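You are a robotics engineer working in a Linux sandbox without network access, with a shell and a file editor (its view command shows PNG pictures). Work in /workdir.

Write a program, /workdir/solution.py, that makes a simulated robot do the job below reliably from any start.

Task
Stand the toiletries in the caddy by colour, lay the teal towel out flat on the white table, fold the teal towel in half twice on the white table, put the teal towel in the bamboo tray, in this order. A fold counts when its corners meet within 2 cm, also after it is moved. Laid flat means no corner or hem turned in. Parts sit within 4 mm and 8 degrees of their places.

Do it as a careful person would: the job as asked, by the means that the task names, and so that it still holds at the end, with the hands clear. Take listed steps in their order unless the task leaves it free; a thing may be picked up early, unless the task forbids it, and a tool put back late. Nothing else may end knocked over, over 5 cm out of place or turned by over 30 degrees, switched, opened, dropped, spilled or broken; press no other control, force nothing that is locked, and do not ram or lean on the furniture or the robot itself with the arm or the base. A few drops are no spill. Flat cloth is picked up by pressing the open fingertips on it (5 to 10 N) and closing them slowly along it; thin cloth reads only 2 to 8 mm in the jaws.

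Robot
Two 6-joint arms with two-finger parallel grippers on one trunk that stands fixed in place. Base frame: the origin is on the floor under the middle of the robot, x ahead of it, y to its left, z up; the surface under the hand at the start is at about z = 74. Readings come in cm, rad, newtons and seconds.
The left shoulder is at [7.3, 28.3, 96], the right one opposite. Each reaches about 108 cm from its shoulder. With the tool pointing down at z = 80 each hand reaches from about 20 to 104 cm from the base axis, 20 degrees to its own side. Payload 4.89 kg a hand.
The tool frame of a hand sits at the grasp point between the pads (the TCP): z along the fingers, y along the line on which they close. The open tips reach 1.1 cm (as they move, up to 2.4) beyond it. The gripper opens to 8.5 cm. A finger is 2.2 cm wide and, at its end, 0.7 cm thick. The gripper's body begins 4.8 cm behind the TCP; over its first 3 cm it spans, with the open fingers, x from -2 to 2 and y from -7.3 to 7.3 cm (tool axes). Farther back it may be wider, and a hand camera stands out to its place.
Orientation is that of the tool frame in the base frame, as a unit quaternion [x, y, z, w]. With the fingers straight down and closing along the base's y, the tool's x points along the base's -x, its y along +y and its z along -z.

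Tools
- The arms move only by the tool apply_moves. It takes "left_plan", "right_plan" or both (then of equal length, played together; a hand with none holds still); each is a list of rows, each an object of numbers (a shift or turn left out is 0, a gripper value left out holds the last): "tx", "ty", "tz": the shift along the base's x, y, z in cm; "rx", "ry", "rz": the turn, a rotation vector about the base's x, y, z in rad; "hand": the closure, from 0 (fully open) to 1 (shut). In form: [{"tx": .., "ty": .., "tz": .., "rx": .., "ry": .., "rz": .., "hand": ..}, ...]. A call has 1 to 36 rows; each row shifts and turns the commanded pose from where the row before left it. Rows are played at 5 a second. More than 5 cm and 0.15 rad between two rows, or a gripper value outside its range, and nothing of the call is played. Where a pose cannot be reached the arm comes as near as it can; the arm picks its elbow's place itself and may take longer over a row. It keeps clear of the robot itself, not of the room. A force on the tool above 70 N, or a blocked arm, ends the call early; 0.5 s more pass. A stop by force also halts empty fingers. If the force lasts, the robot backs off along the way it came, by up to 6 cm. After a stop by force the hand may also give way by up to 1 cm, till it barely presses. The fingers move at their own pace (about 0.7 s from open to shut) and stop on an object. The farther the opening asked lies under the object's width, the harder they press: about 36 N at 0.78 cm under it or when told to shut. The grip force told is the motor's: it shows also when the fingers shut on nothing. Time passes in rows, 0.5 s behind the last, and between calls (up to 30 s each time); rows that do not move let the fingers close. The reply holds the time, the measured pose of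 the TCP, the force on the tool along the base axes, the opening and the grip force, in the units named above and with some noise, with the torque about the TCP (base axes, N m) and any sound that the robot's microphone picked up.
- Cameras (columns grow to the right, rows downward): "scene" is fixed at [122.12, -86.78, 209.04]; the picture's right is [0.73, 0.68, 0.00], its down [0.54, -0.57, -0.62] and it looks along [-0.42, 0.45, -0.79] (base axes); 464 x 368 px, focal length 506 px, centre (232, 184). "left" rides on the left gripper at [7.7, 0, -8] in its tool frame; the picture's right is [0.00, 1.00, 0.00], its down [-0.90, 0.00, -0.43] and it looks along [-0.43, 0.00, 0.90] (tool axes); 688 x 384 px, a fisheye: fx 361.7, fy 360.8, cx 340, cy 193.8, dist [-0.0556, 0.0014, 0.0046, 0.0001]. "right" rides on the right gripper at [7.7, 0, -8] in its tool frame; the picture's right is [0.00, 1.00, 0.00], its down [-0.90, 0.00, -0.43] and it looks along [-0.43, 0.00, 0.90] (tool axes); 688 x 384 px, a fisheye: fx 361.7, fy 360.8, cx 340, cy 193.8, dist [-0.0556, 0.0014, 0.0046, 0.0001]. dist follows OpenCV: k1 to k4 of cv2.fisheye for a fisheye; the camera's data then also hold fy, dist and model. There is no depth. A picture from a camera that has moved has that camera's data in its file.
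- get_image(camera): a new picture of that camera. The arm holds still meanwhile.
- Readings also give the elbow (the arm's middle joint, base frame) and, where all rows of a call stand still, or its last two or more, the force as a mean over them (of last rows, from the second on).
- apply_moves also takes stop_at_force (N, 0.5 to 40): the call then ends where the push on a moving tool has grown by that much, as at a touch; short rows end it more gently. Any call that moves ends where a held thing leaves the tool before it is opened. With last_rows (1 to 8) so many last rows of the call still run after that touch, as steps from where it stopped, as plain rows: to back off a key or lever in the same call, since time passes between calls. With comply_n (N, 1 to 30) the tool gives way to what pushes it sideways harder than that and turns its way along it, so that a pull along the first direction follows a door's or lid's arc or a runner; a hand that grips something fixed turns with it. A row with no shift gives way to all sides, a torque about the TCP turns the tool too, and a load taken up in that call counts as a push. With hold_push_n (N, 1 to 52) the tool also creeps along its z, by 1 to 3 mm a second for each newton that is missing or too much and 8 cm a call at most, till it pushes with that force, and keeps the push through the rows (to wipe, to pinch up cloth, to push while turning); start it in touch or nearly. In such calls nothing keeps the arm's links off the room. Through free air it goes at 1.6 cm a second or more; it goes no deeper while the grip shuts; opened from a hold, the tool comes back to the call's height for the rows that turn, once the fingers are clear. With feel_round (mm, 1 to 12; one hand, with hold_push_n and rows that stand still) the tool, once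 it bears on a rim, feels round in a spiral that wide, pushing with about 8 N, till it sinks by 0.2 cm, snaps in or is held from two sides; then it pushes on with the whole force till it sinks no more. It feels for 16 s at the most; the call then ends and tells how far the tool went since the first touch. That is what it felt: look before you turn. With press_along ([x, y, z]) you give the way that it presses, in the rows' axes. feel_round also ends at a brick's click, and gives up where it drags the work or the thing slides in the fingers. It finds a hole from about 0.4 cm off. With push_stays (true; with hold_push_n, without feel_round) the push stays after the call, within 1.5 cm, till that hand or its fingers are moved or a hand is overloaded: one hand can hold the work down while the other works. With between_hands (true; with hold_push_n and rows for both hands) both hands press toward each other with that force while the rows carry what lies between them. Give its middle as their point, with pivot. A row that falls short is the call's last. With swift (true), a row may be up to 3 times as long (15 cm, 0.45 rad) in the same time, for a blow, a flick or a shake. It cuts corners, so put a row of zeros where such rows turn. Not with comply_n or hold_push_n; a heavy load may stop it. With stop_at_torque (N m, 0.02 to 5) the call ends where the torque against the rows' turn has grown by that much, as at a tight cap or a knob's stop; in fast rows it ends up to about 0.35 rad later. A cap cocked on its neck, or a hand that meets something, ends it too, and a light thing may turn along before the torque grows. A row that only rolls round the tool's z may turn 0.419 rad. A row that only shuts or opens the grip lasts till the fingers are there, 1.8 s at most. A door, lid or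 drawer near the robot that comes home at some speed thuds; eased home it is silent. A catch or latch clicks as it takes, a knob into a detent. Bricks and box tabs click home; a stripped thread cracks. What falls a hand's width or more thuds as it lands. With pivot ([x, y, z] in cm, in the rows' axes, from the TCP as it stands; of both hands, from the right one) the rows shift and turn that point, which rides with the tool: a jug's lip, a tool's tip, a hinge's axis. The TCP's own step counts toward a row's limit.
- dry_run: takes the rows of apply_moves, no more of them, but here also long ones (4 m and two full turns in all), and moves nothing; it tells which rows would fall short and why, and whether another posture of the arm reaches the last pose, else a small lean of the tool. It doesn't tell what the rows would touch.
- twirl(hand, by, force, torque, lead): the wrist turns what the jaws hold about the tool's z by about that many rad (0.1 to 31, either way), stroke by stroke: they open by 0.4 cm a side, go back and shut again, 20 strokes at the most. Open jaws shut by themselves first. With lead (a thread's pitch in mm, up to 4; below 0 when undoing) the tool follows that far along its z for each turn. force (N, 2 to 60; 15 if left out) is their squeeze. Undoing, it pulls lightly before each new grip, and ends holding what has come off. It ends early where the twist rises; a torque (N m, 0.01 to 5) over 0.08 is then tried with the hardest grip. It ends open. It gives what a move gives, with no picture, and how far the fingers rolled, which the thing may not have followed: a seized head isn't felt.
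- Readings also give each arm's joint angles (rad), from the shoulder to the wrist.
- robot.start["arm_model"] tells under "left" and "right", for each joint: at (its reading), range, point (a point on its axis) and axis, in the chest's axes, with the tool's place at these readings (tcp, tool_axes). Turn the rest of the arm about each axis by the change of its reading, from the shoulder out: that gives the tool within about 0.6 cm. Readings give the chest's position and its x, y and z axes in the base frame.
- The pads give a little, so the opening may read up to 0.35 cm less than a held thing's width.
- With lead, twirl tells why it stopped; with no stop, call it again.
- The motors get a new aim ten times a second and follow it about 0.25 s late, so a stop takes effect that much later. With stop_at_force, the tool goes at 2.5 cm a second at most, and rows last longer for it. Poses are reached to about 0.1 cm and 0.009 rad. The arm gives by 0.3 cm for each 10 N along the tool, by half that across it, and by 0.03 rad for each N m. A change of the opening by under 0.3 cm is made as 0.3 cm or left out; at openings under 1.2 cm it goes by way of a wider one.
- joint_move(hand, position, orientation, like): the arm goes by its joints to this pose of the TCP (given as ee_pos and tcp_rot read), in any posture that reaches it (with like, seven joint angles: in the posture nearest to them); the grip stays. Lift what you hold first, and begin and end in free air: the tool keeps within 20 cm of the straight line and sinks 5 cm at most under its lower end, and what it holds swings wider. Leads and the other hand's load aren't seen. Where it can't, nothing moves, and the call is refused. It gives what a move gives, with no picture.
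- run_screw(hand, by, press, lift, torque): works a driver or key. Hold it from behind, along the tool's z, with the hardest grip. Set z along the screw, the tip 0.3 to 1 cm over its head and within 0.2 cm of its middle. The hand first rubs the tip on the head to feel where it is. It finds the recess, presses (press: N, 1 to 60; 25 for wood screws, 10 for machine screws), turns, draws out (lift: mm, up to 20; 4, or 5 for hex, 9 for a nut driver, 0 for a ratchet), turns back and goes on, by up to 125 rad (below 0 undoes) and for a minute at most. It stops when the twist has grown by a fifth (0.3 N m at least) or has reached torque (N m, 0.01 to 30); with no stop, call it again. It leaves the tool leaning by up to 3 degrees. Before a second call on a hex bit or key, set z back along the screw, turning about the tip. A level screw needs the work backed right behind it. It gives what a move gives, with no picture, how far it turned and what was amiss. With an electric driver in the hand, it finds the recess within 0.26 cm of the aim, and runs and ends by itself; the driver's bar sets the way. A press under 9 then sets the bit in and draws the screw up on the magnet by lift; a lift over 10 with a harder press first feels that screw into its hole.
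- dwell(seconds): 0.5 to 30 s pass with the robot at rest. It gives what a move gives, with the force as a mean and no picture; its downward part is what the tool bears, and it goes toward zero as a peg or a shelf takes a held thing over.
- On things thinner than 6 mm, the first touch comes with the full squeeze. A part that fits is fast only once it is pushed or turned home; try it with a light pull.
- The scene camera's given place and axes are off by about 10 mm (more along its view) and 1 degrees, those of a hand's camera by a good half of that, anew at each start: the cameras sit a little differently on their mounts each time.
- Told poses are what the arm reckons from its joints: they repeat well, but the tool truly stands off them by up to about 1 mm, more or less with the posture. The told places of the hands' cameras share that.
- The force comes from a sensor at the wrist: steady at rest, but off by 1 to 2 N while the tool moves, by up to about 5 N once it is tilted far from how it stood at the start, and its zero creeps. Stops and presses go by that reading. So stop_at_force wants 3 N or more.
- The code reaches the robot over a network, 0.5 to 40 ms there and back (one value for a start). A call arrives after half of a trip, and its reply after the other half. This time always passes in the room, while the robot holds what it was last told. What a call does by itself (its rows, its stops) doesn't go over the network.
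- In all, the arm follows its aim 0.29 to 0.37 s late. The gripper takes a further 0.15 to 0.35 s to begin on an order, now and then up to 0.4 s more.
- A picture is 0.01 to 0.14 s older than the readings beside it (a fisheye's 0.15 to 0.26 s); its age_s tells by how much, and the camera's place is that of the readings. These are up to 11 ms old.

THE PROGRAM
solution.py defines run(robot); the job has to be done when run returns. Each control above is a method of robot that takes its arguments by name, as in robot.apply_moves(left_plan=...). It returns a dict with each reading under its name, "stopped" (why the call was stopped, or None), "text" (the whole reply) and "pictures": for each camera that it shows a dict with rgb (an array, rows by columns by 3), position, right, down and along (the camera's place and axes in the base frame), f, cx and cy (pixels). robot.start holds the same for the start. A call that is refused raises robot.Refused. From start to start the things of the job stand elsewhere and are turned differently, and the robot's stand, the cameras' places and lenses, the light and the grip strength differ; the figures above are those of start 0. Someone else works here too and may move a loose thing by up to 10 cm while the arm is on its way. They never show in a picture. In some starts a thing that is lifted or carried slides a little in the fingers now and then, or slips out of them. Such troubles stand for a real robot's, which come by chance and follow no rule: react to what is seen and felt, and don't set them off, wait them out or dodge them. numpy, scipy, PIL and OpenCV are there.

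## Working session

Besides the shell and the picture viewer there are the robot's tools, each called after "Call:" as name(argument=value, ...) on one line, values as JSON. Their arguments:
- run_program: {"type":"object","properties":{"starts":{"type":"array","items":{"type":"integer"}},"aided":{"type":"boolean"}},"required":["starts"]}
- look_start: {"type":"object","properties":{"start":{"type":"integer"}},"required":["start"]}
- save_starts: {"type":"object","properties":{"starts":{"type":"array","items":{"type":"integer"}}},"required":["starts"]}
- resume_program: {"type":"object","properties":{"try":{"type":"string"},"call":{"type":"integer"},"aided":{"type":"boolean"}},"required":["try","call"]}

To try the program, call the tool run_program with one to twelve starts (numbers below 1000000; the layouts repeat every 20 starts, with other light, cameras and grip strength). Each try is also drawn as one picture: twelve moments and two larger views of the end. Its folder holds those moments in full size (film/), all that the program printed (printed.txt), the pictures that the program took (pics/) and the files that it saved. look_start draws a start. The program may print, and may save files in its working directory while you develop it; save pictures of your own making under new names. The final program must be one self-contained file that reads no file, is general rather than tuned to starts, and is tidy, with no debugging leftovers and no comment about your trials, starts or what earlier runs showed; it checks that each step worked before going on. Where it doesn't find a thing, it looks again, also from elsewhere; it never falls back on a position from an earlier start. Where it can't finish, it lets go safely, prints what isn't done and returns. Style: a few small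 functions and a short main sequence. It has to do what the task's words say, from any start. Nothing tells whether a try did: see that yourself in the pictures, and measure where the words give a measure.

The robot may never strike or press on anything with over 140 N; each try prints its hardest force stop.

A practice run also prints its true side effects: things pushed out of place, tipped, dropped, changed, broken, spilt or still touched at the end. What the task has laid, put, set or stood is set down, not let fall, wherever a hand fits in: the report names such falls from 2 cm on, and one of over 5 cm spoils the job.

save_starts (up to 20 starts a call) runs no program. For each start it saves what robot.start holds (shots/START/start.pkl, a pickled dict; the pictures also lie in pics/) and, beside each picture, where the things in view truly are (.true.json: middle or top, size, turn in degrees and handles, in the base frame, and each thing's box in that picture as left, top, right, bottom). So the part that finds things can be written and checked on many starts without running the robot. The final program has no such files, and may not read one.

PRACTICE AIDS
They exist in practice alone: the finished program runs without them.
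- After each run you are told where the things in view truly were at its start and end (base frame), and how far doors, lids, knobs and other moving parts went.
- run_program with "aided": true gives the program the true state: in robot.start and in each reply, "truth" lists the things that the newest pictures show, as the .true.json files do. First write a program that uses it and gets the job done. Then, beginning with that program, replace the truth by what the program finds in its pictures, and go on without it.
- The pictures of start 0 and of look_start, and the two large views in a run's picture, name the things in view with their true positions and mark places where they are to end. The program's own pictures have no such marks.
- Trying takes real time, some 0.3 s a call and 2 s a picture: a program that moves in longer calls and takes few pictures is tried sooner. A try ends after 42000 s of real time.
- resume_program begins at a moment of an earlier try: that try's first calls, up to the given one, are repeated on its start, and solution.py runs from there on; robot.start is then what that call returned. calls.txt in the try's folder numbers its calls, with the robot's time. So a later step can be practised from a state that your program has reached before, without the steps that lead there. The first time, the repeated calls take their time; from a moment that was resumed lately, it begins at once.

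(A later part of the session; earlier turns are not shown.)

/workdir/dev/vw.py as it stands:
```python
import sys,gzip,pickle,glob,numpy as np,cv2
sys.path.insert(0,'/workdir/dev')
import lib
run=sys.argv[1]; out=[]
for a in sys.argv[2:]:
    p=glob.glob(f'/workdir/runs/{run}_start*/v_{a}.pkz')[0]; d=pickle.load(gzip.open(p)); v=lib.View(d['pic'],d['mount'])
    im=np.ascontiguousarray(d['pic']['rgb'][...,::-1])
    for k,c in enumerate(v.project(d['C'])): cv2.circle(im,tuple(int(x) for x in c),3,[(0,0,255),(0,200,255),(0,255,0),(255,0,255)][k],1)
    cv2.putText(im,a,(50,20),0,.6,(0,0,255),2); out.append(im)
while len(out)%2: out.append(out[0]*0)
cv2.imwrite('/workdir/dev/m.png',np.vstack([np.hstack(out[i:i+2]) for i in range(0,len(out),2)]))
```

View /workdir/dev/m.png

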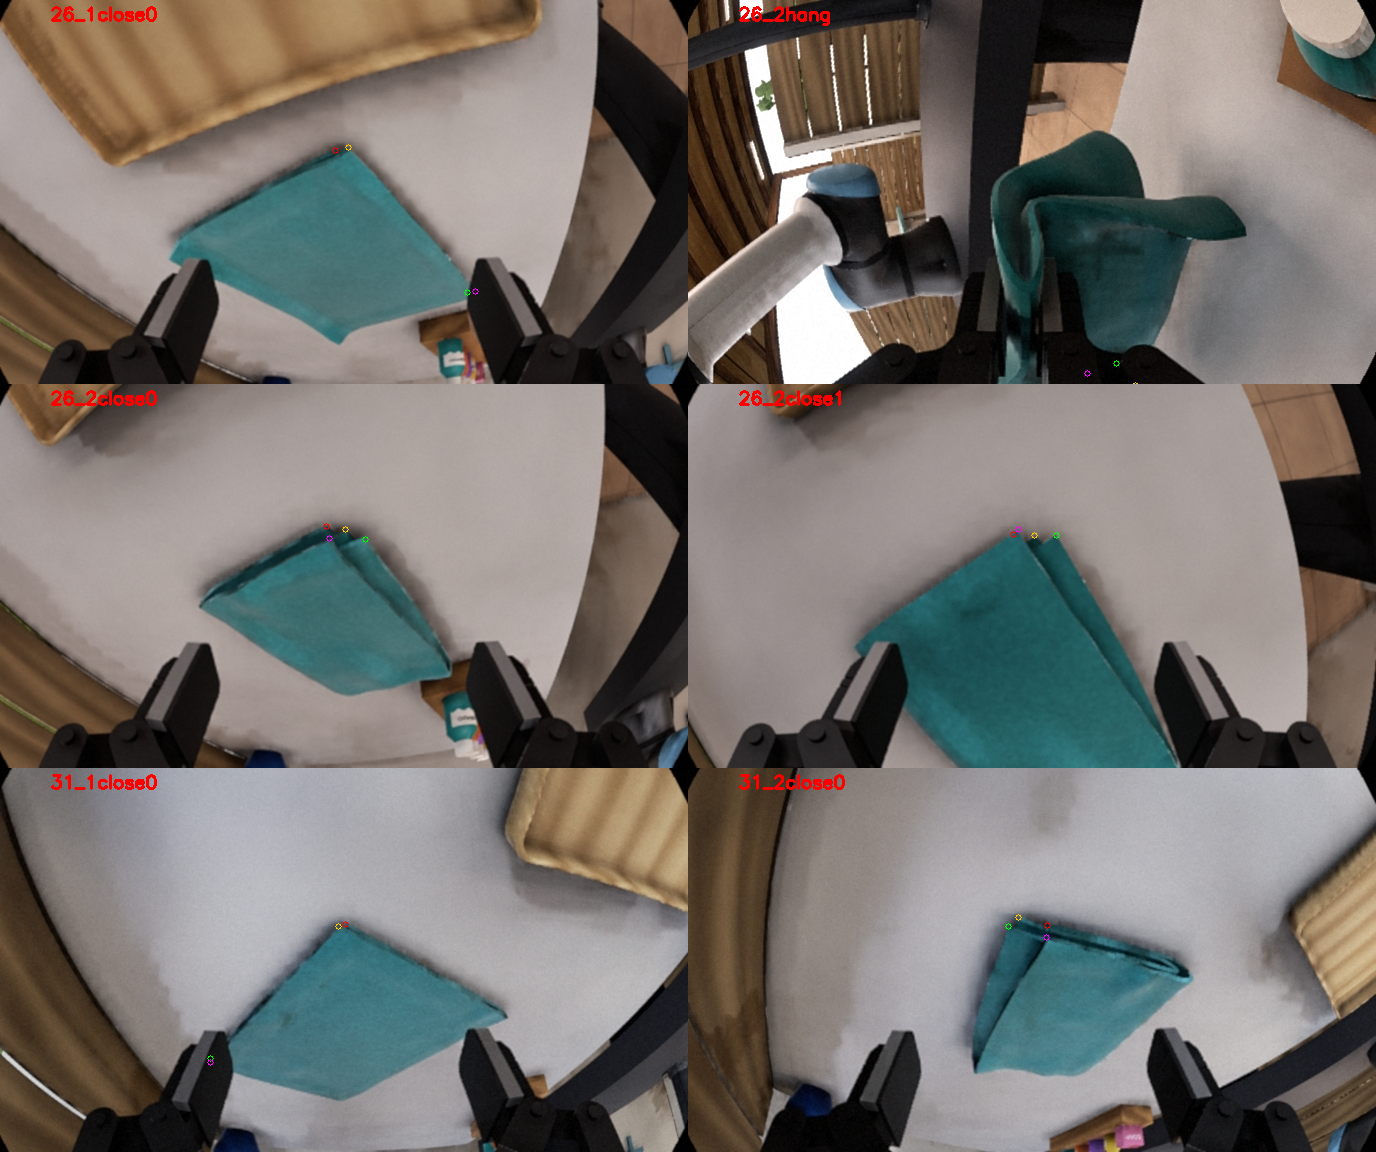

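```bash
cd /workdir && cat dev/main_x4.py | head -80; grep -h "PAR\|hangs\|down \|done\|before\|pinch \|FOLD\|TRAY" runs/012_start{0,1}/log.txt | grep -v "down [-0-9]" | cut -c1-220 | head -70
```

```text
def which():
    c = _S['T']['caddy']['centre']
    return int(np.argmin([norm(np.subtract(c[:2], p)) for p in _CADDIES]))
_U = [None]
def rel():
    t = _S['T']['teal towel']; C = towel_truth(); D = np.sort([norm(a - b) for a, b in itertools.combinations(C, 2)])
    return f"meet {D[0]:.1f} {D[1]:.1f} max {D[-1]:.1f}", np.c_[turned(C[:, :2] - C[0, :2], -(_U[0] or 0)), C[:, 2] - 74].round(1).tolist(), t['lies_open'], t['top_z']
def DEBUG(arms, tag, hands):
    if _U[0] is not None:
        other = [h for h in BOTH if h not in hands]
        arms.look(hands[0], 0.5); arms.robot.get_image(camera='scene'); log(tag, *rel())
def tlog(tag, cloth):
    r = cloth.rectangle()
    log(tag, *rel(), round(cloth.area), None if r is None else sides(r))
def box(cloth):
    r = cloth.rectangle()
    if r is None: r = cv2.boxPoints(cv2.minAreaRect(cloth.outline.astype(np.float32))).astype(float)
    return r
def frame_of(corners, length):
    k = min(range(2), key=lambda k: abs(sides(corners)[[k, k + 2]].mean() - length))
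    a, b, c, d = np.roll(corners, -k, 0)
    return (a + d) / 2, (b + c) / 2, (a + b) / 2, (c + d) / 2
def fold_b(arms, cloth, length, two, opening, force):
    p, q, m, n = frame_of(box(cloth), length); e = unit(heading(n - m)); u = unit(heading(q - p))
    points = [m + 1.8 * e, n - 1.8 * e] if two else [(m + n) / 2]
    hang = norm(q - p) / 2 - opening / 2 + 0.5; z = LOW + hang + 2
    options = free_stretches(arms.room, hang + 3, norm(n - m)); options[:, 3] = np.minimum(options[:, 3], 3); options[:, 4] -= 0.1 * norm(options[:, :2] - (m + n) / 2)
    plan = plan_lay(arms, points, heading(u) + np.pi / 2, opening, (options, heading(u), np.pi, hang, (z, z, LOW + 0.5)))
    if not plan: return None
    w = list(plan[1].values())[0]; _U[0] = heading(w[5] - w[3])
    return lay(arms, cloth, *plan, opening, force, None) and unit(_U[0])
def fold_a(arms, cloth, length, two, inset, opening, force):
    plans = []; corners = box(cloth); reach = inset + opening / 2 + 0.3
    for k in range(4):
        a, b, c, d = np.roll(corners, -k, 0)
        if abs(norm(c - b) - length) > 4: continue
        u, e = unit(heading(c + d - a - b)), unit(heading(b - a))
        ends = [(a + 1.8 * e, d + 1.8 * e), (b - 1.8 * e, c - 1.8 * e)] if two else [((a + b) / 2, (c + d) / 2)]
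        grips = []
        for p, q in ends:
            p, q = p + inset * u, q - reach * u
            s = np.array([0, 0.03, 0.25, 0.45, 0.55, 0.75, 0.9, 1])
            z = LOW + (0.4 + 0.6 * (inset > 2)) * s + 0.9 * np.minimum(s, 1 - s) * norm(q - p) + 1.5 * (s > 0) * (s < 0.4)
            grips.append(variants(lifted(p + s[:, None] * (q - p), z), heading(e)))
        plans += [(sum(abs(w[0, 4]) for w in ways.values()), ways, u) for ways in assign(arms, grips, opening)[:1]]
    if not plans: return None
    _, ways, u = min(plans, key=lambda p: p[0]); hands = list(ways); _U[0] = heading(-u)
    if not pinch(arms, cloth, {h: ways[h][0] for h in hands}, opening, force): return False
    arms.move({h: ways[h][2:5] for h in hands}, step=2.5); DEBUG(arms, '   mid', hands)
    arms.move({h: ways[h][5:] for h in hands}, step=1.5); DEBUG(arms, '   down', hands)
    arms.grip(hands, np.linspace(1.2, opening + 0.6, 6))
    arms.move({h: [arms.pose[h] + np.r_[a * u * (inset > 2), up, 0, 0] for a, up in ((0.5, 1), (opening + 2, 2), (opening + 2, 9))] for h in hands}, step=1.5)
    return -u
def carry(arms, cloth, closed, style, tray, opening, force):
    room = arms.room; p, q, m, n = frame_of(box(cloth), 20.5); u = unit(heading(q - p)); c = (p + q) / 2; length, breadth = norm(q - p), norm(n - m)
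    if style == 'edge':
        if abs(closed @ u) < 0.7: u, length, breadth = unit(heading(n - m)), breadth, length
        u = u * np.sign(closed @ u); inset = opening / 2 - 0.3; hang = length - inset - opening / 2 + 0.5; z = LOW + hang + 3.5
        options = np.array([[*(room.tray[:2] - (length / 2 + 1) * unit(a)), a, 2, 0] for a in room.tray[2] + np.array([0, np.pi]) + np.pi / 2 * (length < breadth)]) if tray else free_stretches(room, hang + 3, breadth)
        options[:, 3] = np.minimum(options[:, 3], 3)
        plan = plan_lay(arms, [c + (length / 2 - inset) * u], heading(u) + np.pi / 2, opening, (options, heading(u), 2 * np.pi, hang, (z, z, LOW + 0.7 + 0.5 * tray)), [RIGHT])
        if not plan: return None
        w = plan[1][RIGHT]; _U[0] = heading(w[5] - w[3])
        return lay(arms, cloth, *plan, opening, force, None) and unit(_U[0])
    goal, turn = (room.tray[:2], wrap(room.tray[2] - heading(u), np.pi)) if tray else (c + 0.3 * ([56, -5] - c), 0)
    for way in variants([[*c, LOW], [*c, LOW + 12], [*goal, LOW + 12], [*goal, LOW + 1]], heading(u))[::5]:
        way[2:, 3] += turn
        if way_gaps(arms, RIGHT, way[None], opening)[0] > 0.3: break
    else: return None
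    _U[0] = heading(closed)
    if not pinch(arms, cloth, {RIGHT: way[0]}, opening, force): return False
    arms.move({RIGHT: way[1:2]}, step=1.5); DEBUG(arms, '   hangs', [RIGHT]); _U[0] += turn
    arms.move({RIGHT: way[2:3]}, step=2.5); arms.robot.dwell(seconds=1)
    arms.move({RIGHT: way[3:]}, step=0.5, stop_at_force=4); DEBUG(arms, '   down', [RIGHT])
    release(arms, [RIGHT], min(opening, 7.9), (0, 0))
    return unit(_U[0])
L, S = TOWEL[1], TOWEL[0]
VARIANTS = [
 (('b', S, 1, 4.6, 7), ('b', L, 0, 5, 7)), (('b', S, 1, 4.6, 7), ('b', L, 0, 7, 7)), (('b', S, 1, 3.4, 7), ('b', L, 0, 7.8, 10)), (('b', S, 1, 4.6, 7), ('b', L, 0, 6, 12)),
235/338    pinch [('right', np.float64(74.0), 0.65)]
256/384    pinch [('right', np.float64(74.3), 0.49)]
281/435    pinch [('left', np.float64(74.4), 0.76), ('right', np.float64(74.4), 0.68)]
327/501    pinch [('right', np.float64(74.4), 0.68), ('left', np.float64(74.3), 0.65)]
357/558    pinch [('right', np.float64(74.4), 0.41), ('left', np.float64(74.3), 0.51)]
364/568    hangs meet 1.4 2.2 max 41.3 [[0.0, 0.0, 2.8], [1.4, -0.0, 2.6], [0.7, -41.3, 2.7], [-1.5, -41.0, 2.8]] 0.09 90.5
368/572    down meet 1.6 1.7 max 41.9 [[0.0, 0.0, 0.7], [1.5, 0.2, 0.3], [0.9, -41.7, 0.3], [-0.8, -41.6, 0.4]] 0.48 77.1
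377/587 FOLD1 b [np.float64(27.5), 1, 4.6, 7] True meet 1.6 1.7 max 41.6 [[0.0, 0.0, 0.7], [1.5, 0.1, 0.3], [0.7, -41.5, 0.3], [-1.0, -41.3, 0.3]] 0.51 77.6 582 None
384/601    pinch [('right', np.float64(74.7), 0.84)]
390/610    hangs meet 2.0 2.1 max 5.9 [[0.0, 0.0, 5.0], [-2.0, -2.9, 2.5], [-3.9, -3.7, 2.5], [-4.3, -2.3, 3.8]] 0.07 98.5
394/615    down meet 0.7 1.3 max 6.2 [[0.0, 0.0, 0.4], [-3.2, -3.8, 0.3], [-3.9, -4.8, 0.7], [-2.9, -3.6, 0.9]] 0.26 78.5
403/629 FOLD2 b [np.float64(41.0), 0, 5, 7] True meet 0.7 1.3 max 6.2 [[0.0, 0.0, 0.4], [-3.2, -3.8, 0.3], [-3.9, -4.8, 0.8], [-2.9, -3.5, 0.9]] 0.28 77.8 310 None
432/665    pinch [('right', np.float64(75.2), 1.35)]
438/674    hangs meet 1.9 2.0 max 6.8 [[0.0, 0.0, 0.9], [-2.8, 0.2, 3.6], [-4.5, -0.6, 4.0], [-5.0, 0.6, 5.5]] 0.08 96.9
442/679    down meet 0.7 0.8 max 2.3 [[0.0, 0.0, 0.8], [-0.6, -0.1, 1.3], [-1.4, -1.3, 2.0], [-0.6, -0.2, 2.0]] 0.22 79.9
465/720    pinch [('right', np.float64(76.4), 0.51)]
486/767    pinch [('right', np.float64(74.5), 0.81)]
511/817    pinch [('right', np.float64(74.4), 0.65)]
536/872    pinch [('left', np.float64(74.6), 0.81), ('right', np.float64(75.1), 0.41)]
562/924    pinch [('left', np.float64(74.3), 0.43), ('right', np.float64(74.3), 0.65)]
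571/932    down meet 3.1 3.4 max 41.5 [[0.0, 0.0, 1.2], [-2.8, 0.8, 0.3], [-3.3, -40.6, 0.7], [-0.1, -40.5, 1.8]] 0.5 77.4
580/945 FOLD1 a [np.float64(27.5), 1, 1.5, 4.6, 7] True meet 1.3 2.5 max 41.5 [[0.0, 0.0, 2.4], [0.1, 1.4, 0.3], [-0.4, -40.1, 0.5], [-0.5, -39.4, 1.6]] 0.51 76.4 567 [42.65 12.5  41.24 13.7 ]
587/960    pinch [('left', np.float64(74.6), 1.05)]
596/970    down meet 0.9 2.5 max 8.9 [[0.0, 0.0, 3.8], [1.7, -1.6, 2.9], [-6.7, -0.1, 0.3], [-6.1, -0.0, 1.0]] 0.26 79.1
605/983 FOLD2 a [np.float64(41.0), 0, 3.4, 5.4, 8] True meet 0.7 0.8 max 1.8 [[0.0, 0.0, 1.3], [0.2, -0.5, 2.0], [-0.3, -0.6, 0.3], [0.3, -0.4, 0.8]] 0.26 77.7 286 [19.32 14.48 20.43 14.26]
612/997    pinch [('right', np.float64(75.0), 1.57)]
618/1005    hangs meet 1.3 1.4 max 4.6 [[0.0, 0.0, 3.8], [-0.8, 1.2, 5.5], [1.9, -0.1, 2.0], [1.1, -0.4, 3.0]] 0.09 95.4
622/1009    down meet 0.8 0.8 max 1.4 [[0.0, 0.0, 1.2], [0.8, 0.9, 1.7], [0.9, 0.6, 0.3], [0.6, -0.0, 0.7]] 0.22 79.9
416/575    pinch [('right', np.float64(74.3), 0.6)]
442/624    pinch [('left', np.float64(73.9), 0.64), ('right', np.float64(74.6), 0.48)]
468/673    pinch [('left', np.float64(74.2), 0.64), ('right', np.float64(74.4), 0.48)]
498/728    pinch [('left', np.float64(74.2), 0.48), ('right', np.float64(74.4), 0.44)]
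505/737    hangs meet 0.8 1.8 max 41.8 [[0.0, 0.0, 2.8], [1.7, -0.5, 2.6], [2.1, -41.8, 4.4], [1.7, -41.4, 3.8]] 0.12 91.3
509/741    down meet 1.4 1.6 max 41.9 [[0.0, 0.0, 0.8], [1.3, -0.3, 0.3], [2.2, -41.8, 0.4], [0.6, -41.6, 0.3]] 0.49 77.1
```

```bash
cd /workdir && python dev/vw.py 014 26_3pinched 26_3in 26_3close0 31_3close0 20_2close0 20_3close0
```

```text
(no output)
```

View /workdir/dev/m.png

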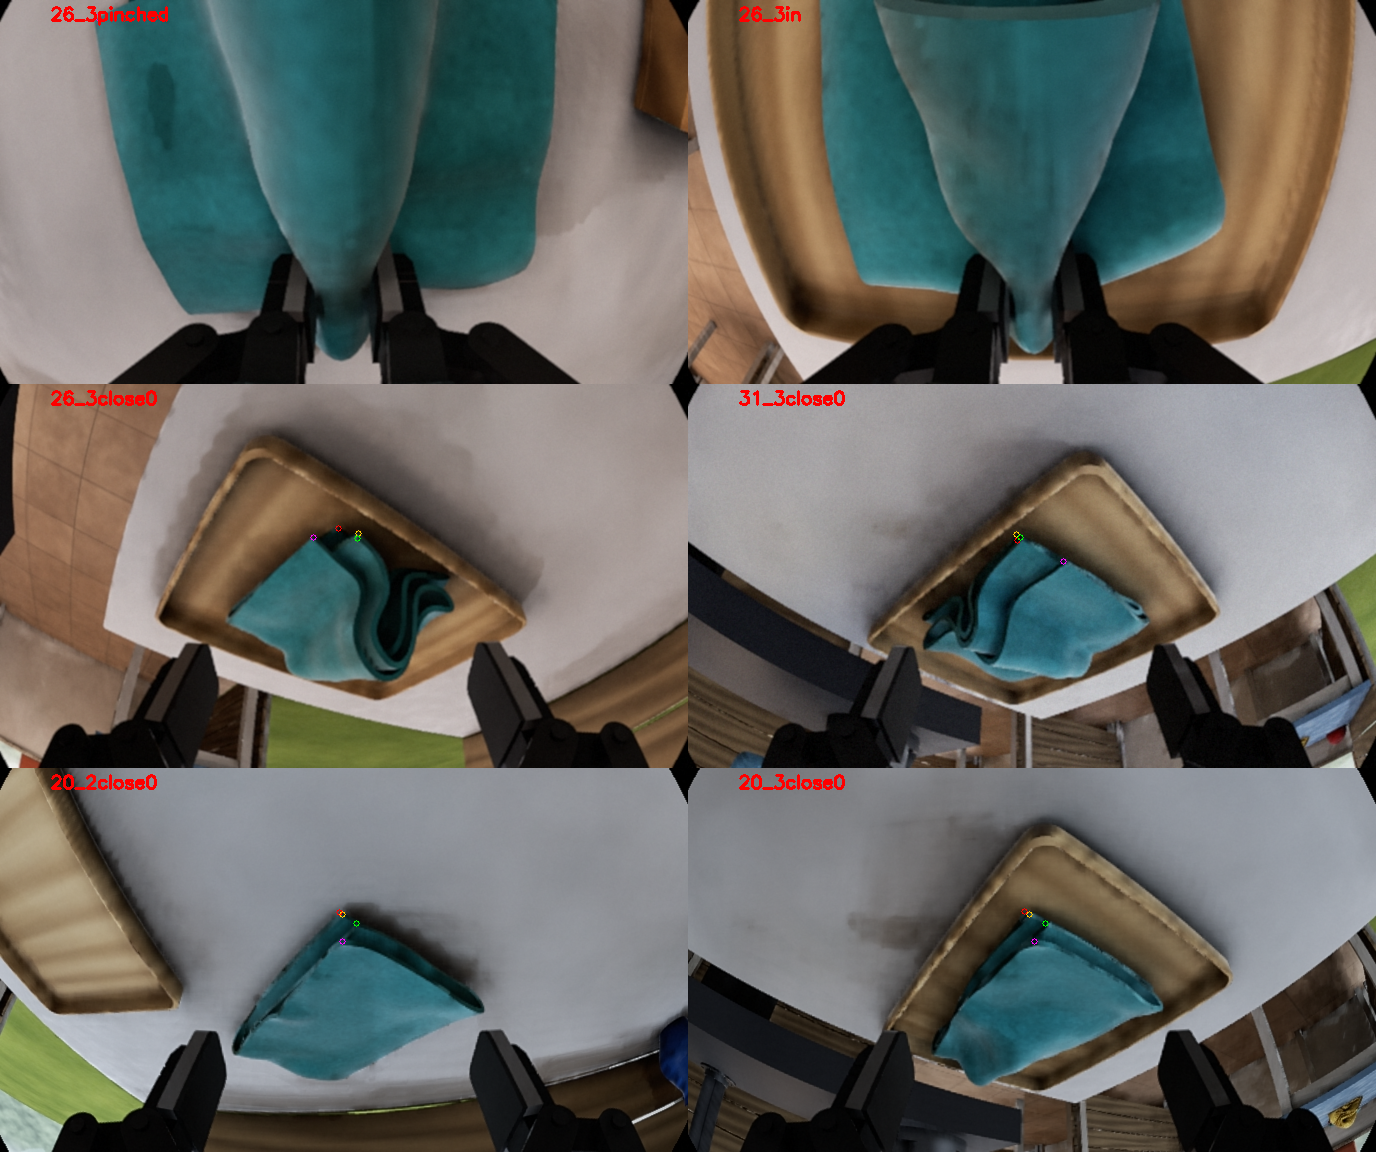

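```bash
cd /workdir && sed -n 78,120p dev/main_x4.py | cut -c1-260; for s in 0 1 2 3 4 5 6 7 8 9 10 11; do grep -h "FOLD\|CARRY" runs/012_start$s/log.txt | sed 's/np.float64//g; s/, /,/g' | cut -d' ' -f2- | cut -c1-175 | sed "s/^/$s /"; done
```

```text
L, S = TOWEL[1], TOWEL[0]
VARIANTS = [
 (('b', S, 1, 4.6, 7), ('b', L, 0, 5, 7)), (('b', S, 1, 4.6, 7), ('b', L, 0, 7, 7)), (('b', S, 1, 3.4, 7), ('b', L, 0, 7.8, 10)), (('b', S, 1, 4.6, 7), ('b', L, 0, 6, 12)),
 (('a', S, 1, 1.5, 4.6, 7), ('b', L, 0, 7, 10)), (('a', S, 1, 1.5, 4.6, 7), ('a', L, 0, 3.4, 5.4, 8)), (('b', L, 1, 4.6, 7), ('b', S, 1, 5, 7)), (('b', L, 1, 4.6, 7), ('b', S, 1, 7, 10)),
 (('a', L, 1, 1.5, 4.6, 7), ('a', S, 1, 3.4, 5.4, 8)), (('b', S, 1, 4.6, 7), ('a', L, 0, 4.4, 7.4, 10)), (('a', S, 1, 1.5, 4.6, 7), ('b', L, 0, 6, 7)), (('b', L, 1, 4.6, 7), ('b', S, 0, 7, 10))]
def cycle(arms, k):
    let_go_at = np.zeros((0, 2)); _U[0] = None
    for tries in range(8):
        cloth = see_towel(arms); tlog('SEEN', cloth); r = cloth.rectangle()
        if r is not None and (np.sort(sides(r)) > np.repeat(TOWEL, 2) - 1.0 - 0.8 * (tries > 3)).all(): break
        let_go_at = spread(arms, cloth, let_go_at, tries)
    else: return
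    for f, (kind, *args) in enumerate(VARIANTS[k]):
        for _ in range(3):
            u = (fold_a if kind == 'a' else fold_b)(arms, cloth, *args)
            cloth = see_towel(arms); tlog(f'FOLD{f + 1} {kind} {args} {u is not False and u is not None}', cloth)
            if u is not False: break
        if u is None or u is False: return
    for tray, style in enumerate(('centre', 'edge')[::1 - 2 * (k % 2)]):
        args = [(7.8, 10), (6, 10), (7, 14)][k % 3]
        for _ in range(2):
            v = carry(arms, cloth, u, style, tray, *args)
            cloth = see_towel(arms); tlog(f'CARRY {style} {tray} {args} {v is not False and v is not None}', cloth)
            if v is not False: break
        u = u if v is None or v is False else v
def run(robot):
    arms = Arms(robot, Room()); room = arms.room
    survey(arms); n = which()
    try: stand_toiletries(arms)
    except Trouble as e: log('TROUBLE', e)
    room.posts.pop("towel", None)
    for k in (n % 12, (n + 5) % 12):
        try: cycle(arms, k)
        except Trouble as e: log('TROUBLE', e); release(arms, BOTH)
0 FOLD1 b [(27.5),1,4.6,7] True meet 1.6 1.7 max 41.6 [[0.0,0.0,0.7],[1.5,0.1,0.3],[0.7,-41.5,0.3],[-1.0,-41.3,0.3]] 0.51 77.6 582 None
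0 FOLD2 b [(41.0),0,5,7] True meet 0.7 1.3 max 6.2 [[0.0,0.0,0.4],[-3.2,-3.8,0.3],[-3.9,-4.8,0.8],[-2.9,-3.5,0.9]] 0.28 77.8 310 None
0 CARRY centre 0 (7.8,10) False meet 0.7 1.3 max 6.2 [[0.0,0.0,0.4],[-3.2,-3.8,0.3],[-3.9,-4.8,0.8],[-2.9,-3.5,0.9]] 0.28 77.8 310 None
0 CARRY centre 0 (7.8,10) False meet 0.7 1.3 max 6.2 [[0.0,0.0,0.4],[-3.2,-3.8,0.3],[-3.9,-4.8,0.8],[-2.9,-3.5,0.9]] 0.28 77.8 310 None
0 CARRY edge 1 (7.8,10) True meet 0.7 0.8 max 2.2 [[0.0,0.0,0.8],[-0.6,-0.1,1.3],[-1.4,-1.3,1.9],[-0.6,-0.2,2.0]] 0.25 78.3 294 None
0 FOLD1 a [(27.5),1,1.5,4.6,7] True meet 1.3 2.5 max 41.5 [[0.0,0.0,2.4],[0.1,1.4,0.3],[-0.4,-40.1,0.5],[-0.5,-39.4,1.6]] 0.51 76.4 567 [42.65 12.5  41.24 13.7 ]
0 FOLD2 a [(41.0),0,3.4,5.4,8] True meet 0.7 0.8 max 1.8 [[0.0,0.0,1.3],[0.2,-0.5,2.0],[-0.3,-0.6,0.3],[0.3,-0.4,0.8]] 0.26 77.7 286 [19.32 14.48 20.43 14.26]
0 CARRY edge 0 (7,14) True meet 0.8 0.9 max 1.5 [[0.0,0.0,1.2],[0.8,0.9,1.7],[1.0,0.5,0.3],[0.7,-0.1,0.7]] 0.25 78.5 281 None
0 CARRY centre 1 (7,14) False meet 0.8 0.9 max 1.5 [[0.0,0.0,1.2],[0.8,0.9,1.7],[1.0,0.5,0.3],[0.7,-0.1,0.7]] 0.25 78.5 280 None
0 CARRY centre 1 (7,14) False meet 0.8 0.9 max 1.5 [[0.0,0.0,1.2],[0.8,0.9,1.7],[1.0,0.5,0.3],[0.7,-0.1,0.7]] 0.25 78.5 281 None
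2 FOLD1 b [(27.5),1,3.4,7] True meet 1.4 1.5 max 41.4 [[0.0,0.0,0.3],[-1.4,0.1,0.3],[-1.3,41.2,0.4],[0.2,41.4,0.3]] 0.52 76.0 582 [13.96 41.37 13.16 42.29]
2 FOLD2 b [(41.0),0,7.8,10] True meet 0.9 1.6 max 5.1 [[0.0,0.0,0.3],[-0.6,0.6,0.6],[3.6,3.3,0.4],[1.6,0.2,0.4]] 0.28 77.8 312 None
2 CARRY centre 0 (7,14) True meet 1.2 3.0 max 6.1 [[0.0,0.0,0.8],[-1.2,0.2,1.1],[1.4,3.6,0.4],[1.7,-2.5,0.8]] 0.26 79.1 286 None
2 CARRY edge 1 (7,14) True meet 0.8 3.5 max 4.9 [[0.0,0.0,0.8],[-0.3,0.7,1.1],[2.1,4.4,0.9],[3.2,1.1,1.6]] 0.28 78.3 311 None
2 FOLD1 b [(41.0),1,4.6,7] True meet 1.0 1.5 max 27.9 [[0.0,0.0,0.3],[-0.1,-27.9,0.3],[-1.2,-27.8,0.4],[-1.1,-0.4,1.2]] 0.52 76.0 595 [20.96 27.82 20.9  27.54]
2 FOLD2 b [(27.5),1,7,10] True meet 0.7 2.0 max 4.2 [[0.0,0.0,0.3],[1.8,3.0,0.4],[1.9,3.7,0.5],[3.6,2.1,0.3]] 0.28 78.0 305 None
2 CARRY edge 0 (6,10) True meet 1.1 2.4 max 5.2 [[0.0,0.0,1.0],[3.1,3.7,0.4],[2.4,4.5,0.3],[1.3,2.1,0.4]] 0.25 78.0 281 [13.2  19.58 14.89 19.16]
2 CARRY centre 1 (6,10) False meet 1.1 2.4 max 5.2 [[0.0,0.0,1.0],[3.1,3.7,0.4],[2.4,4.5,0.3],[1.3,2.1,0.4]] 0.25 78.0 280 [13.2  19.59 14.89 19.16]
2 CARRY centre 1 (6,10) False meet 1.1 2.4 max 5.2 [[0.0,0.0,1.0],[3.1,3.7,0.4],[2.4,4.5,0.3],[1.3,2.1,0.4]] 0.25 78.0 281 [13.08 19.37 14.88 19.46]
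3 FOLD1 b [(27.5),1,4.6,7] True meet 0.8 1.7 max 41.5 [[0.0,0.0,0.3],[-1.7,0.2,0.4],[-0.9,41.5,0.7],[-0.3,41.1,0.3]] 0.51 77.6 575 [42.01 13.3  41.38 13.61]
3 FOLD2 b [(41.0),0,6,12] True meet 1.2 1.2 max 4.3 [[0.0,0.0,0.5],[-0.7,0.8,0.8],[2.9,3.2,0.6],[0.8,0.8,0.3]] 0.28 77.7 300 None
3 CARRY edge 0 (7.8,10) True meet 0.9 1.0 max 1.9 [[0.0,0.0,1.4],[-0.9,0.4,1.6],[-1.1,-0.5,0.4],[0.6,0.3,0.8]] 0.25 77.5 276 [20.45 12.86 19.41 14.51]
3 CARRY centre 1 (7.8,10) False meet 0.9 1.0 max 1.9 [[0.0,0.0,1.4],[-0.9,0.4,1.6],[-1.1,-0.5,0.4],[0.6,0.3,0.8]] 0.25 77.5 275 [12.3  19.85 14.47 20.31]
3 CARRY centre 1 (7.8,10) False meet 0.9 1.0 max 1.9 [[0.0,0.0,1.4],[-0.9,0.4,1.6],[-1.1,-0.5,0.4],[0.6,0.3,0.8]] 0.25 77.5 275 [20.22 12.49 19.71 14.66]
3 FOLD1 a [(41.0),1,1.5,4.6,7] True meet 1.1 1.4 max 27.4 [[0.0,0.0,1.9],[0.2,26.8,1.8],[-0.5,27.3,0.7],[-0.3,-0.1,0.8]] 0.52 75.9 574 [21.02 27.67 20.52 28.02]
3 FOLD2 a [(27.5),1,3.4,5.4,8] True meet 0.8 1.4 max 8.8 [[0.0,0.0,1.7],[1.2,0.1,1.0],[0.9,-0.4,0.5],[8.6,0.2,3.7]] 0.27 79.3 308 None
3 CARRY centre 0 (7,14) True meet 1.5 4.0 max 9.9 [[0.0,0.0,0.9],[3.9,0.4,0.3],[3.5,1.8,0.3],[8.9,-1.8,4.9]] 0.22 81.7 248 None
3 CARRY edge 1 (7,14) True meet 0.8 1.5 max 4.2 [[0.0,0.0,1.3],[0.5,0.3,0.8],[-0.9,3.6,0.9],[1.4,0.2,2.0]] 0.24 78.4 266 None
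4 FOLD1 a [(27.5),1,1.5,4.6,7] True meet 1.2 1.8 max 41.5 [[0.0,0.0,2.0],[0.9,0.6,0.5],[0.0,-40.9,0.3],[0.3,-40.9,1.5]] 0.51 76.0 568 [42.44 13.7  41.32 13.28]
4 FOLD2 b [(41.0),0,7,10] True meet 1.3 4.4 max 5.7 [[0.0,0.0,0.3],[-0.8,-4.3,0.3],[-4.6,-2.0,1.0],[-4.7,-2.7,2.1]] 0.27 77.5 299 None
4 CARRY centre 0 (6,10) True meet 1.7 4.0 max 6.7 [[0.0,0.0,0.3],[-0.4,-4.0,0.3],[-4.7,1.1,0.3],[-4.5,0.3,1.8]] 0.25 78.0 271 None
4 CARRY edge 1 (6,10) True meet 1.2 1.4 max 5.1 [[0.0,0.0,0.8],[-3.1,-4.1,0.8],[-3.2,-3.3,1.9],[-2.5,-4.0,2.6]] 0.28 78.2 316 None
4 FOLD1 b [(27.5),1,4.6,7] True meet 0.9 2.0 max 41.7 [[0.0,0.0,0.8],[0.7,-0.0,0.3],[2.0,-41.7,0.3],[0.1,-41.3,0.3]] 0.51 77.7 573 [41.47 12.06 42.48 13.37]
4 FOLD2 a [(41.0),0,4.4,7.4,10] True meet 0.9 1.8 max 8.4 [[0.0,0.0,0.8],[-0.1,0.8,0.3],[7.3,2.8,2.5],[8.0,1.2,2.4]] 0.24 79.7 266 None
4 CARRY edge 0 (7.8,10) True meet 1.6 2.7 max 5.7 [[0.0,0.0,0.3],[0.4,1.6,0.3],[-3.3,1.5,2.5],[-5.3,2.1,0.9]] 0.26 78.5 288 None
4 CARRY centre 1 (7.8,10) False meet 1.6 2.7 max 5.7 [[0.0,0.0,0.3],[0.4,1.6,0.3],[-3.3,1.5,2.5],[-5.3,2.1,0.9]] 0.26 78.5 288 None
4 CARRY centre 1 (7.8,10) False meet 1.6 2.7 max 5.7 [[0.0,0.0,0.3],[0.4,1.6,0.3],[-3.3,1.5,2.5],[-5.3,2.1,0.9]] 0.26 78.5 288 None
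5 FOLD1 a [(27.5),1,1.5,4.6,7] True meet 1.5 1.5 max 41.6 [[0.0,0.0,0.5],[-0.6,-0.5,1.8],[1.4,-41.5,1.7],[1.2,-41.0,0.3]] 0.52 76.1 570 [42.37 13.38 41.92 13.07]
5 FOLD2 a [(41.0),0,3.4,5.4,8] True meet 1.0 2.1 max 7.8 [[0.0,0.0,3.1],[-1.8,0.3,4.2],[-7.6,0.5,1.2],[-7.2,0.6,0.3]] 0.24 79.2 274 None
5 CARRY edge 0 (7,14) True meet 1.7 1.8 max 3.7 [[0.0,0.0,1.5],[-1.2,-0.8,0.3],[2.2,0.5,0.9],[1.2,-0.7,0.3]] 0.26 77.7 297 [21.07 13.27 21.9  13.5 ]
5 CARRY centre 1 (7,14) False meet 1.7 1.8 max 3.7 [[0.0,0.0,1.5],[-1.2,-0.8,0.3],[2.2,0.5,0.9],[1.2,-0.7,0.3]] 0.26 77.7 297 None
5 CARRY centre 1 (7,14) False meet 1.7 1.8 max 3.7 [[0.0,0.0,1.5],[-1.2,-0.8,0.3],[2.2,0.5,0.9],[1.2,-0.7,0.3]] 0.26 77.7 296 [21.08 13.33 21.89 13.65]
5 FOLD1 a [(27.5),1,1.5,4.6,7] True meet 1.2 1.4 max 41.7 [[0.0,0.0,1.6],[0.5,0.4,0.3],[0.8,-41.3,0.3],[0.1,-41.2,1.3]] 0.51 76.1 571 [13.82 41.74 13.74 41.47]
5 FOLD2 b [(41.0),0,6,7] True meet 1.2 1.9 max 3.9 [[0.0,0.0,0.6],[0.4,1.1,0.3],[0.5,3.5,0.3],[2.4,3.1,0.3]] 0.28 77.4 309 None
5 CARRY centre 0 (6,10) False meet 1.2 1.9 max 3.9 [[0.0,0.0,0.6],[0.4,1.1,0.3],[0.5,3.5,0.3],[2.4,3.1,0.3]] 0.28 77.4 309 None
5 CARRY centre 0 (6,10) False meet 1.2 1.9 max 3.9 [[0.0,0.0,0.6],[0.4,1.1,0.3],[0.5,3.5,0.3],[2.4,3.1,0.3]] 0.28 77.4 308 None
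5 CARRY edge 1 (6,10) True meet 0.8 2.1 max 5.0 [[0.0,0.0,1.2],[-0.4,0.5,0.8],[2.7,1.5,0.8],[4.6,0.6,0.9]] 0.27 77.7 308 None
6 FOLD1 b [(41.0),1,4.6,7] True meet 1.3 1.6 max 27.9 [[0.0,0.0,1.2],[0.1,-27.6,1.1],[1.1,-27.9,0.3],[1.3,-0.2,0.3]] 0.51 77.1 578 None
6 FOLD2 b [(27.5),1,5,7] True meet 1.4 2.8 max 8.5 [[0.0,0.0,0.4],[1.1,0.9,0.3],[4.1,7.5,0.3],[1.6,6.2,0.3]] 0.3 77.9 330 None
6 CARRY centre 0 (7.8,10) False meet 1.4 2.8 max 8.5 [[0.0,0.0,0.4],[1.1,0.9,0.3],[4.1,7.5,0.3],[1.6,6.2,0.3]] 0.3 77.9 330 None
6 CARRY centre 0 (7.8,10) False meet 1.4 2.8 max 8.5 [[0.0,0.0,0.4],[1.1,0.9,0.3],[4.1,7.5,0.3],[1.6,6.2,0.3]] 0.3 77.9 330 None
6 CARRY edge 1 (7.8,10) True meet 2.5 5.3 max 8.8 [[0.0,0.0,0.8],[-0.9,2.3,0.8],[-0.1,8.8,0.8],[-4.9,5.8,0.8]] 0.27 78.8 303 None
6 FOLD1 b [(41.0),1,4.6,7] True meet 1.1 1.3 max 27.7 [[0.0,0.0,0.3],[0.2,27.7,0.3],[-0.8,27.7,1.2],[-0.7,0.0,1.1]] 0.5 77.1 585 [20.99 27.47 20.7  27.52]
6 FOLD2 b [(27.5),0,7,10] True meet 0.7 3.5 max 9.5 [[0.0,0.0,0.3],[5.4,-7.2,0.3],[7.1,-4.1,0.3],[-0.4,0.3,0.8]] 0.25 78.3 269 [20.   13.79 19.29 12.41]
6 CARRY edge 0 (7,14) False meet 0.7 3.5 max 9.5 [[0.0,0.0,0.3],[3.4,-8.3,0.3],[5.8,-5.8,0.3],[-0.3,0.4,0.8]] 0.25 78.3 269 [20.14 13.64 19.29 12.41]
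6 CARRY edge 0 (7,14) False meet 0.7 3.5 max 9.5 [[0.0,0.0,0.3],[3.4,-8.3,0.3],[5.8,-5.8,0.3],[-0.3,0.4,0.8]] 0.25 78.3 269 [19.84 13.52 19.33 12.56]
6 CARRY centre 1 (7,14) False meet 0.7 3.5 max 9.5 [[0.0,0.0,0.3],[5.4,-7.2,0.3],[7.1,-4.1,0.3],[-0.4,0.3,0.8]] 0.25 78.3 269 [20.   13.79 19.29 12.41]
6 CARRY centre 1 (7,14) False meet 0.7 3.5 max 9.5 [[0.0,0.0,0.3],[5.4,-7.2,0.3],[7.1,-4.1,0.3],[-0.4,0.3,0.8]] 0.25 78.3 270 [19.84 13.79 19.29 12.56]
7 FOLD1 b [(41.0),1,4.6,7] True meet 1.3 1.6 max 28.3 [[0.0,0.0,0.6],[0.0,-27.6,0.3],[1.5,-28.2,0.3],[1.2,-0.6,0.3]] 0.51 77.5 576 None
7 FOLD2 b [(27.5),1,7,10] True meet 2.1 2.2 max 3.6 [[0.0,0.0,0.3],[-1.7,2.2,0.3],[-3.5,-0.1,0.6],[-1.7,-1.3,0.3]] 0.29 78.6 313 None
7 CARRY edge 0 (6,10) True meet 1.0 1.8 max 5.4 [[0.0,0.0,0.3],[-3.7,2.9,0.3],[-4.7,2.7,0.6],[-2.7,1.4,0.3]] 0.23 79.4 262 None
7 CARRY centre 1 (6,10) False meet 1.0 1.8 max 5.4 [[0.0,0.0,0.3],[-3.7,2.9,0.3],[-4.7,2.7,0.6],[-2.7,1.4,0.3]] 0.23 79.4 262 None
7 CARRY centre 1 (6,10) False meet 1.0 1.8 max 5.4 [[0.0,0.0,0.3],[-3.7,2.9,0.3],[-4.7,2.7,0.6],[-2.7,1.4,0.3]] 0.23 79.4 262 None
8 FOLD1 a [(41.0),1,1.5,4.6,7] True meet 1.4 1.7 max 28.1 [[0.0,0.0,1.7],[0.3,-27.1,2.1],[-0.6,-26.4,1.2],[0.3,0.9,0.3]] 0.51 76.1 579 [19.84 27.74 20.45 28.4 ]
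8 FOLD2 a [(27.5),1,3.4,5.4,8] True meet 1.2 1.7 max 4.0 [[0.0,0.0,0.9],[-2.2,1.1,1.3],[1.4,-0.3,2.4],[-0.9,0.5,0.3]] 0.27 78.3 314 [20.93 13.05 20.49 15.8 ]
8 CARRY centre 0 (7,14) True meet 1.5 3.0 max 4.9 [[0.0,0.0,0.6],[-1.3,0.8,0.3],[1.7,-1.3,2.7],[3.5,1.9,0.3]] 0.21 79.6 233 None
8 CARRY edge 1 (7,14) False meet 1.5 3.0 max 4.9 [[0.0,0.0,0.6],[-1.2,0.9,0.3],[1.6,-1.4,2.7],[3.6,1.7,0.3]] 0.21 79.6 234 None
8 CARRY edge 1 (7,14) False meet 1.5 3.0 max 4.9 [[0.0,0.0,0.6],[-1.2,0.9,0.3],[1.6,-1.4,2.7],[3.6,1.7,0.3]] 0.21 79.6 234 None
8 FOLD1 b [(27.5),1,4.6,7] True meet 1.2 1.2 max 41.6 [[0.0,0.0,0.3],[-1.1,-0.1,0.8],[-0.1,-41.6,1.1],[0.8,-41.5,0.3]] 0.5 77.7 560 None
8 FOLD2 b [(41.0),0,7,7] True meet 1.3 1.5 max 3.0 [[0.0,0.0,0.3],[1.2,0.9,0.3],[-1.0,2.8,1.0],[-1.2,0.6,0.3]] 0.28 77.6 301 None
8 CARRY edge 0 (6,10) True meet 1.1 1.1 max 3.1 [[0.0,0.0,0.5],[0.9,-0.5,0.3],[-1.1,1.5,1.3],[-1.1,-0.1,0.8]] 0.27 77.6 294 None
8 CARRY centre 1 (6,10) False meet 1.1 1.1 max 3.1 [[0.0,0.0,0.5],[0.9,-0.5,0.3],[-1.1,1.5,1.3],[-1.1,-0.1,0.8]] 0.27 77.6 294 None
8 CARRY centre 1 (6,10) False meet 1.1 1.1 max 3.1 [[0.0,0.0,0.5],[0.9,-0.5,0.3],[-1.1,1.5,1.3],[-1.1,-0.1,0.8]] 0.27 77.6 294 None
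9 FOLD1 b [(27.5),1,4.6,7] True meet 1.1 2.4 max 41.8 [[0.0,0.0,0.9],[0.9,-0.1,0.3],[2.4,-41.7,0.4],[0.1,-41.1,0.3]] 0.51 77.2 579 [42.68 12.68 41.25 14.64]
9 FOLD2 a [(41.0),0,4.4,7.4,10] True meet 1.9 1.9 max 2.3 [[0.0,0.0,0.6],[1.9,-0.4,1.8],[1.6,-1.4,0.3],[2.1,0.7,0.3]] 0.27 78.0 308 None
9 CARRY edge 0 (7.8,10) True meet 2.8 3.7 max 7.1 [[0.0,0.0,0.3],[2.1,0.8,2.0],[2.4,-5.1,0.4],[5.4,1.3,0.3]] 0.27 78.3 300 None
9 CARRY centre 1 (7.8,10) False meet 2.8 3.7 max 7.1 [[0.0,0.0,0.3],[2.1,0.8,2.0],[2.4,-5.1,0.4],[5.4,1.3,0.3]] 0.27 78.3 300 None
9 CARRY centre 1 (7.8,10) False meet 2.8 3.7 max 7.1 [[0.0,0.0,0.3],[2.1,0.8,2.0],[2.4,-5.1,0.4],[5.4,1.3,0.3]] 0.27 78.3 300 None
9 FOLD1 b [(27.5),1,3.4,7] True meet 1.0 1.3 max 41.7 [[0.0,0.0,0.3],[-0.9,0.0,0.8],[-1.1,41.7,0.8],[0.1,41.5,0.3]] 0.51 77.3 592 [42.83 14.02 41.87 14.61]
9 FOLD2 b [(41.0),0,7.8,10] True meet 1.1 1.8 max 5.8 [[0.0,0.0,0.3],[0.6,0.8,0.8],[5.4,2.3,0.3],[2.0,-0.1,0.3]] 0.27 78.4 289 None
9 CARRY centre 0 (7,14) False meet 1.1 1.8 max 5.8 [[0.0,0.0,0.3],[0.6,0.8,0.8],[5.4,2.3,0.3],[2.0,-0.1,0.3]] 0.27 78.4 290 None
9 CARRY centre 0 (7,14) False meet 1.1 1.8 max 5.8 [[0.0,0.0,0.3],[0.6,0.8,0.8],[5.4,2.3,0.3],[2.0,-0.1,0.3]] 0.27 78.4 290 None
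9 CARRY edge 1 (7,14) True meet 1.2 1.7 max 4.0 [[0.0,0.0,0.8],[1.3,1.0,1.1],[2.8,-0.7,0.8],[3.9,-0.7,1.3]] 0.27 78.0 325 None
10 FOLD1 a [(27.5),1,1.5,4.6,7] True meet 1.2 1.9 max 41.3 [[0.0,0.0,0.7],[0.2,0.6,1.7],[-0.2,40.4,1.9],[0.1,41.3,0.3]] 0.51 76.0 575 [42.11 13.14 41.19 13.4 ]
10 FOLD2 b [(41.0),0,6,7] True meet 1.0 1.3 max 5.5 [[0.0,0.0,1.2],[0.3,-0.7,1.9],[5.4,0.8,0.3],[0.8,0.3,0.3]] 0.27 77.8 286 None
10 CARRY centre 0 (6,10) False meet 1.0 1.3 max 5.5 [[0.0,0.0,1.2],[0.3,-0.7,1.9],[5.4,0.8,0.3],[0.8,0.3,0.3]] 0.27 77.8 286 None
10 CARRY centre 0 (6,10) False meet 1.0 1.3 max 5.5 [[0.0,0.0,1.2],[0.3,-0.7,1.9],[5.4,0.8,0.3],[0.8,0.3,0.3]] 0.27 77.8 286 None
10 CARRY edge 1 (6,10) True meet 1.0 1.5 max 2.5 [[0.0,0.0,2.1],[-0.2,-1.3,2.8],[1.2,-1.8,0.8],[0.4,-0.1,1.2]] 0.26 78.4 295 [20.46 14.41 19.67 13.43]
10 FOLD1 b [(27.5),1,4.6,7] True meet 1.1 1.3 max 41.8 [[0.0,0.0,0.3],[-0.8,0.5,0.9],[-1.1,41.8,1.0],[0.0,41.4,0.4]] 0.51 77.7 570 None
10 FOLD2 b [(41.0),0,6,12] True meet 0.9 2.3 max 4.3 [[0.0,0.0,0.3],[3.7,-2.2,0.3],[1.4,-2.0,1.7],[1.7,-1.3,1.2]] 0.26 77.6 300 None
10 CARRY edge 0 (7.8,10) True meet 1.3 1.6 max 4.3 [[0.0,0.0,0.3],[4.0,-1.6,0.3],[1.4,-1.8,1.7],[1.0,-0.4,1.1]] 0.26 77.7 287 None
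10 CARRY centre 1 (7.8,10) False meet 1.3 1.6 max 4.3 [[0.0,0.0,0.3],[4.0,-1.6,0.3],[1.4,-1.8,1.7],[1.0,-0.4,1.1]] 0.26 77.7 287 None
10 CARRY centre 1 (7.8,10) False meet 1.3 1.6 max 4.3 [[0.0,0.0,0.3],[4.0,-1.6,0.3],[1.4,-1.8,1.7],[1.0,-0.4,1.1]] 0.26 77.7 287 None
11 FOLD1 b [(41.0),1,4.6,7] True meet 0.9 1.2 max 28.1 [[0.0,0.0,0.6],[0.4,27.7,0.4],[1.5,28.1,0.3],[0.8,0.3,0.3]] 0.51 77.4 585 [19.28 27.91 21.03 27.44]
11 FOLD2 b [(27.5),0,7,10] True meet 1.2 1.6 max 2.9 [[0.0,0.0,0.4],[-2.3,0.6,1.8],[-2.8,0.8,0.3],[-1.7,0.4,0.3]] 0.26 77.7 295 [19.27 14.61 20.83 13.48]
11 CARRY edge 0 (7,14) False meet 1.2 1.6 max 2.9 [[0.0,0.0,0.4],[-2.3,0.6,1.8],[-2.8,0.8,0.3],[-1.7,0.4,0.3]] 0.26 77.7 295 [19.34 14.79 20.89 13.12]
11 CARRY edge 0 (7,14) False meet 1.2 1.6 max 2.9 [[0.0,0.0,0.4],[-2.3,0.6,1.8],[-2.8,0.8,0.3],[-1.7,0.4,0.3]] 0.26 77.7 295 None
11 CARRY centre 1 (7,14) False meet 1.2 1.6 max 2.9 [[0.0,0.0,0.4],[-2.3,0.6,1.8],[-2.8,0.8,0.3],[-1.7,0.4,0.3]] 0.26 77.7 294 None
11 CARRY centre 1 (7,14) False meet 1.2 1.6 max 2.9 [[0.0,0.0,0.4],[-2.3,0.6,1.8],[-2.8,0.8,0.3],[-1.7,0.4,0.3]] 0.26 77.7 296 [19.27 14.61 20.93 13.43]
11 FOLD1 a [(27.5),1,1.5,4.6,7] True meet 2.3 2.3 max 41.8 [[0.0,0.0,1.7],[-0.7,1.7,0.3],[0.7,-40.1,0.5],[-0.6,-38.4,1.4]] 0.52 76.5 578 [14.   41.49 13.63 40.63]
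11 FOLD2 b [(41.0),0,7,10] True meet 1.4 4.0 max 6.1 [[0.0,0.0,1.2],[0.1,-1.1,0.3],[-1.9,3.4,0.3],[3.9,1.5,0.3]] 0.28 78.0 316 None
11 CARRY centre 0 (6,10) False meet 1.4 4.0 max 6.1 [[0.0,0.0,1.2],[0.1,-1.1,0.3],[-1.9,3.4,0.3],[3.9,1.5,0.3]] 0.28 78.0 317 None
11 CARRY centre 0 (6,10) False meet 1.4 4.0 max 6.1 [[0.0,0.0,1.2],[0.1,-1.1,0.3],[-1.9,3.4,0.3],[3.9,1.5,0.3]] 0.28 78.0 316 None
11 CARRY edge 1 (6,10) True meet 1.3 2.0 max 5.5 [[0.0,0.0,1.9],[0.3,-1.8,1.1],[-0.6,0.0,0.8],[4.8,-1.0,0.9]] 0.27 78.0 299 None
```

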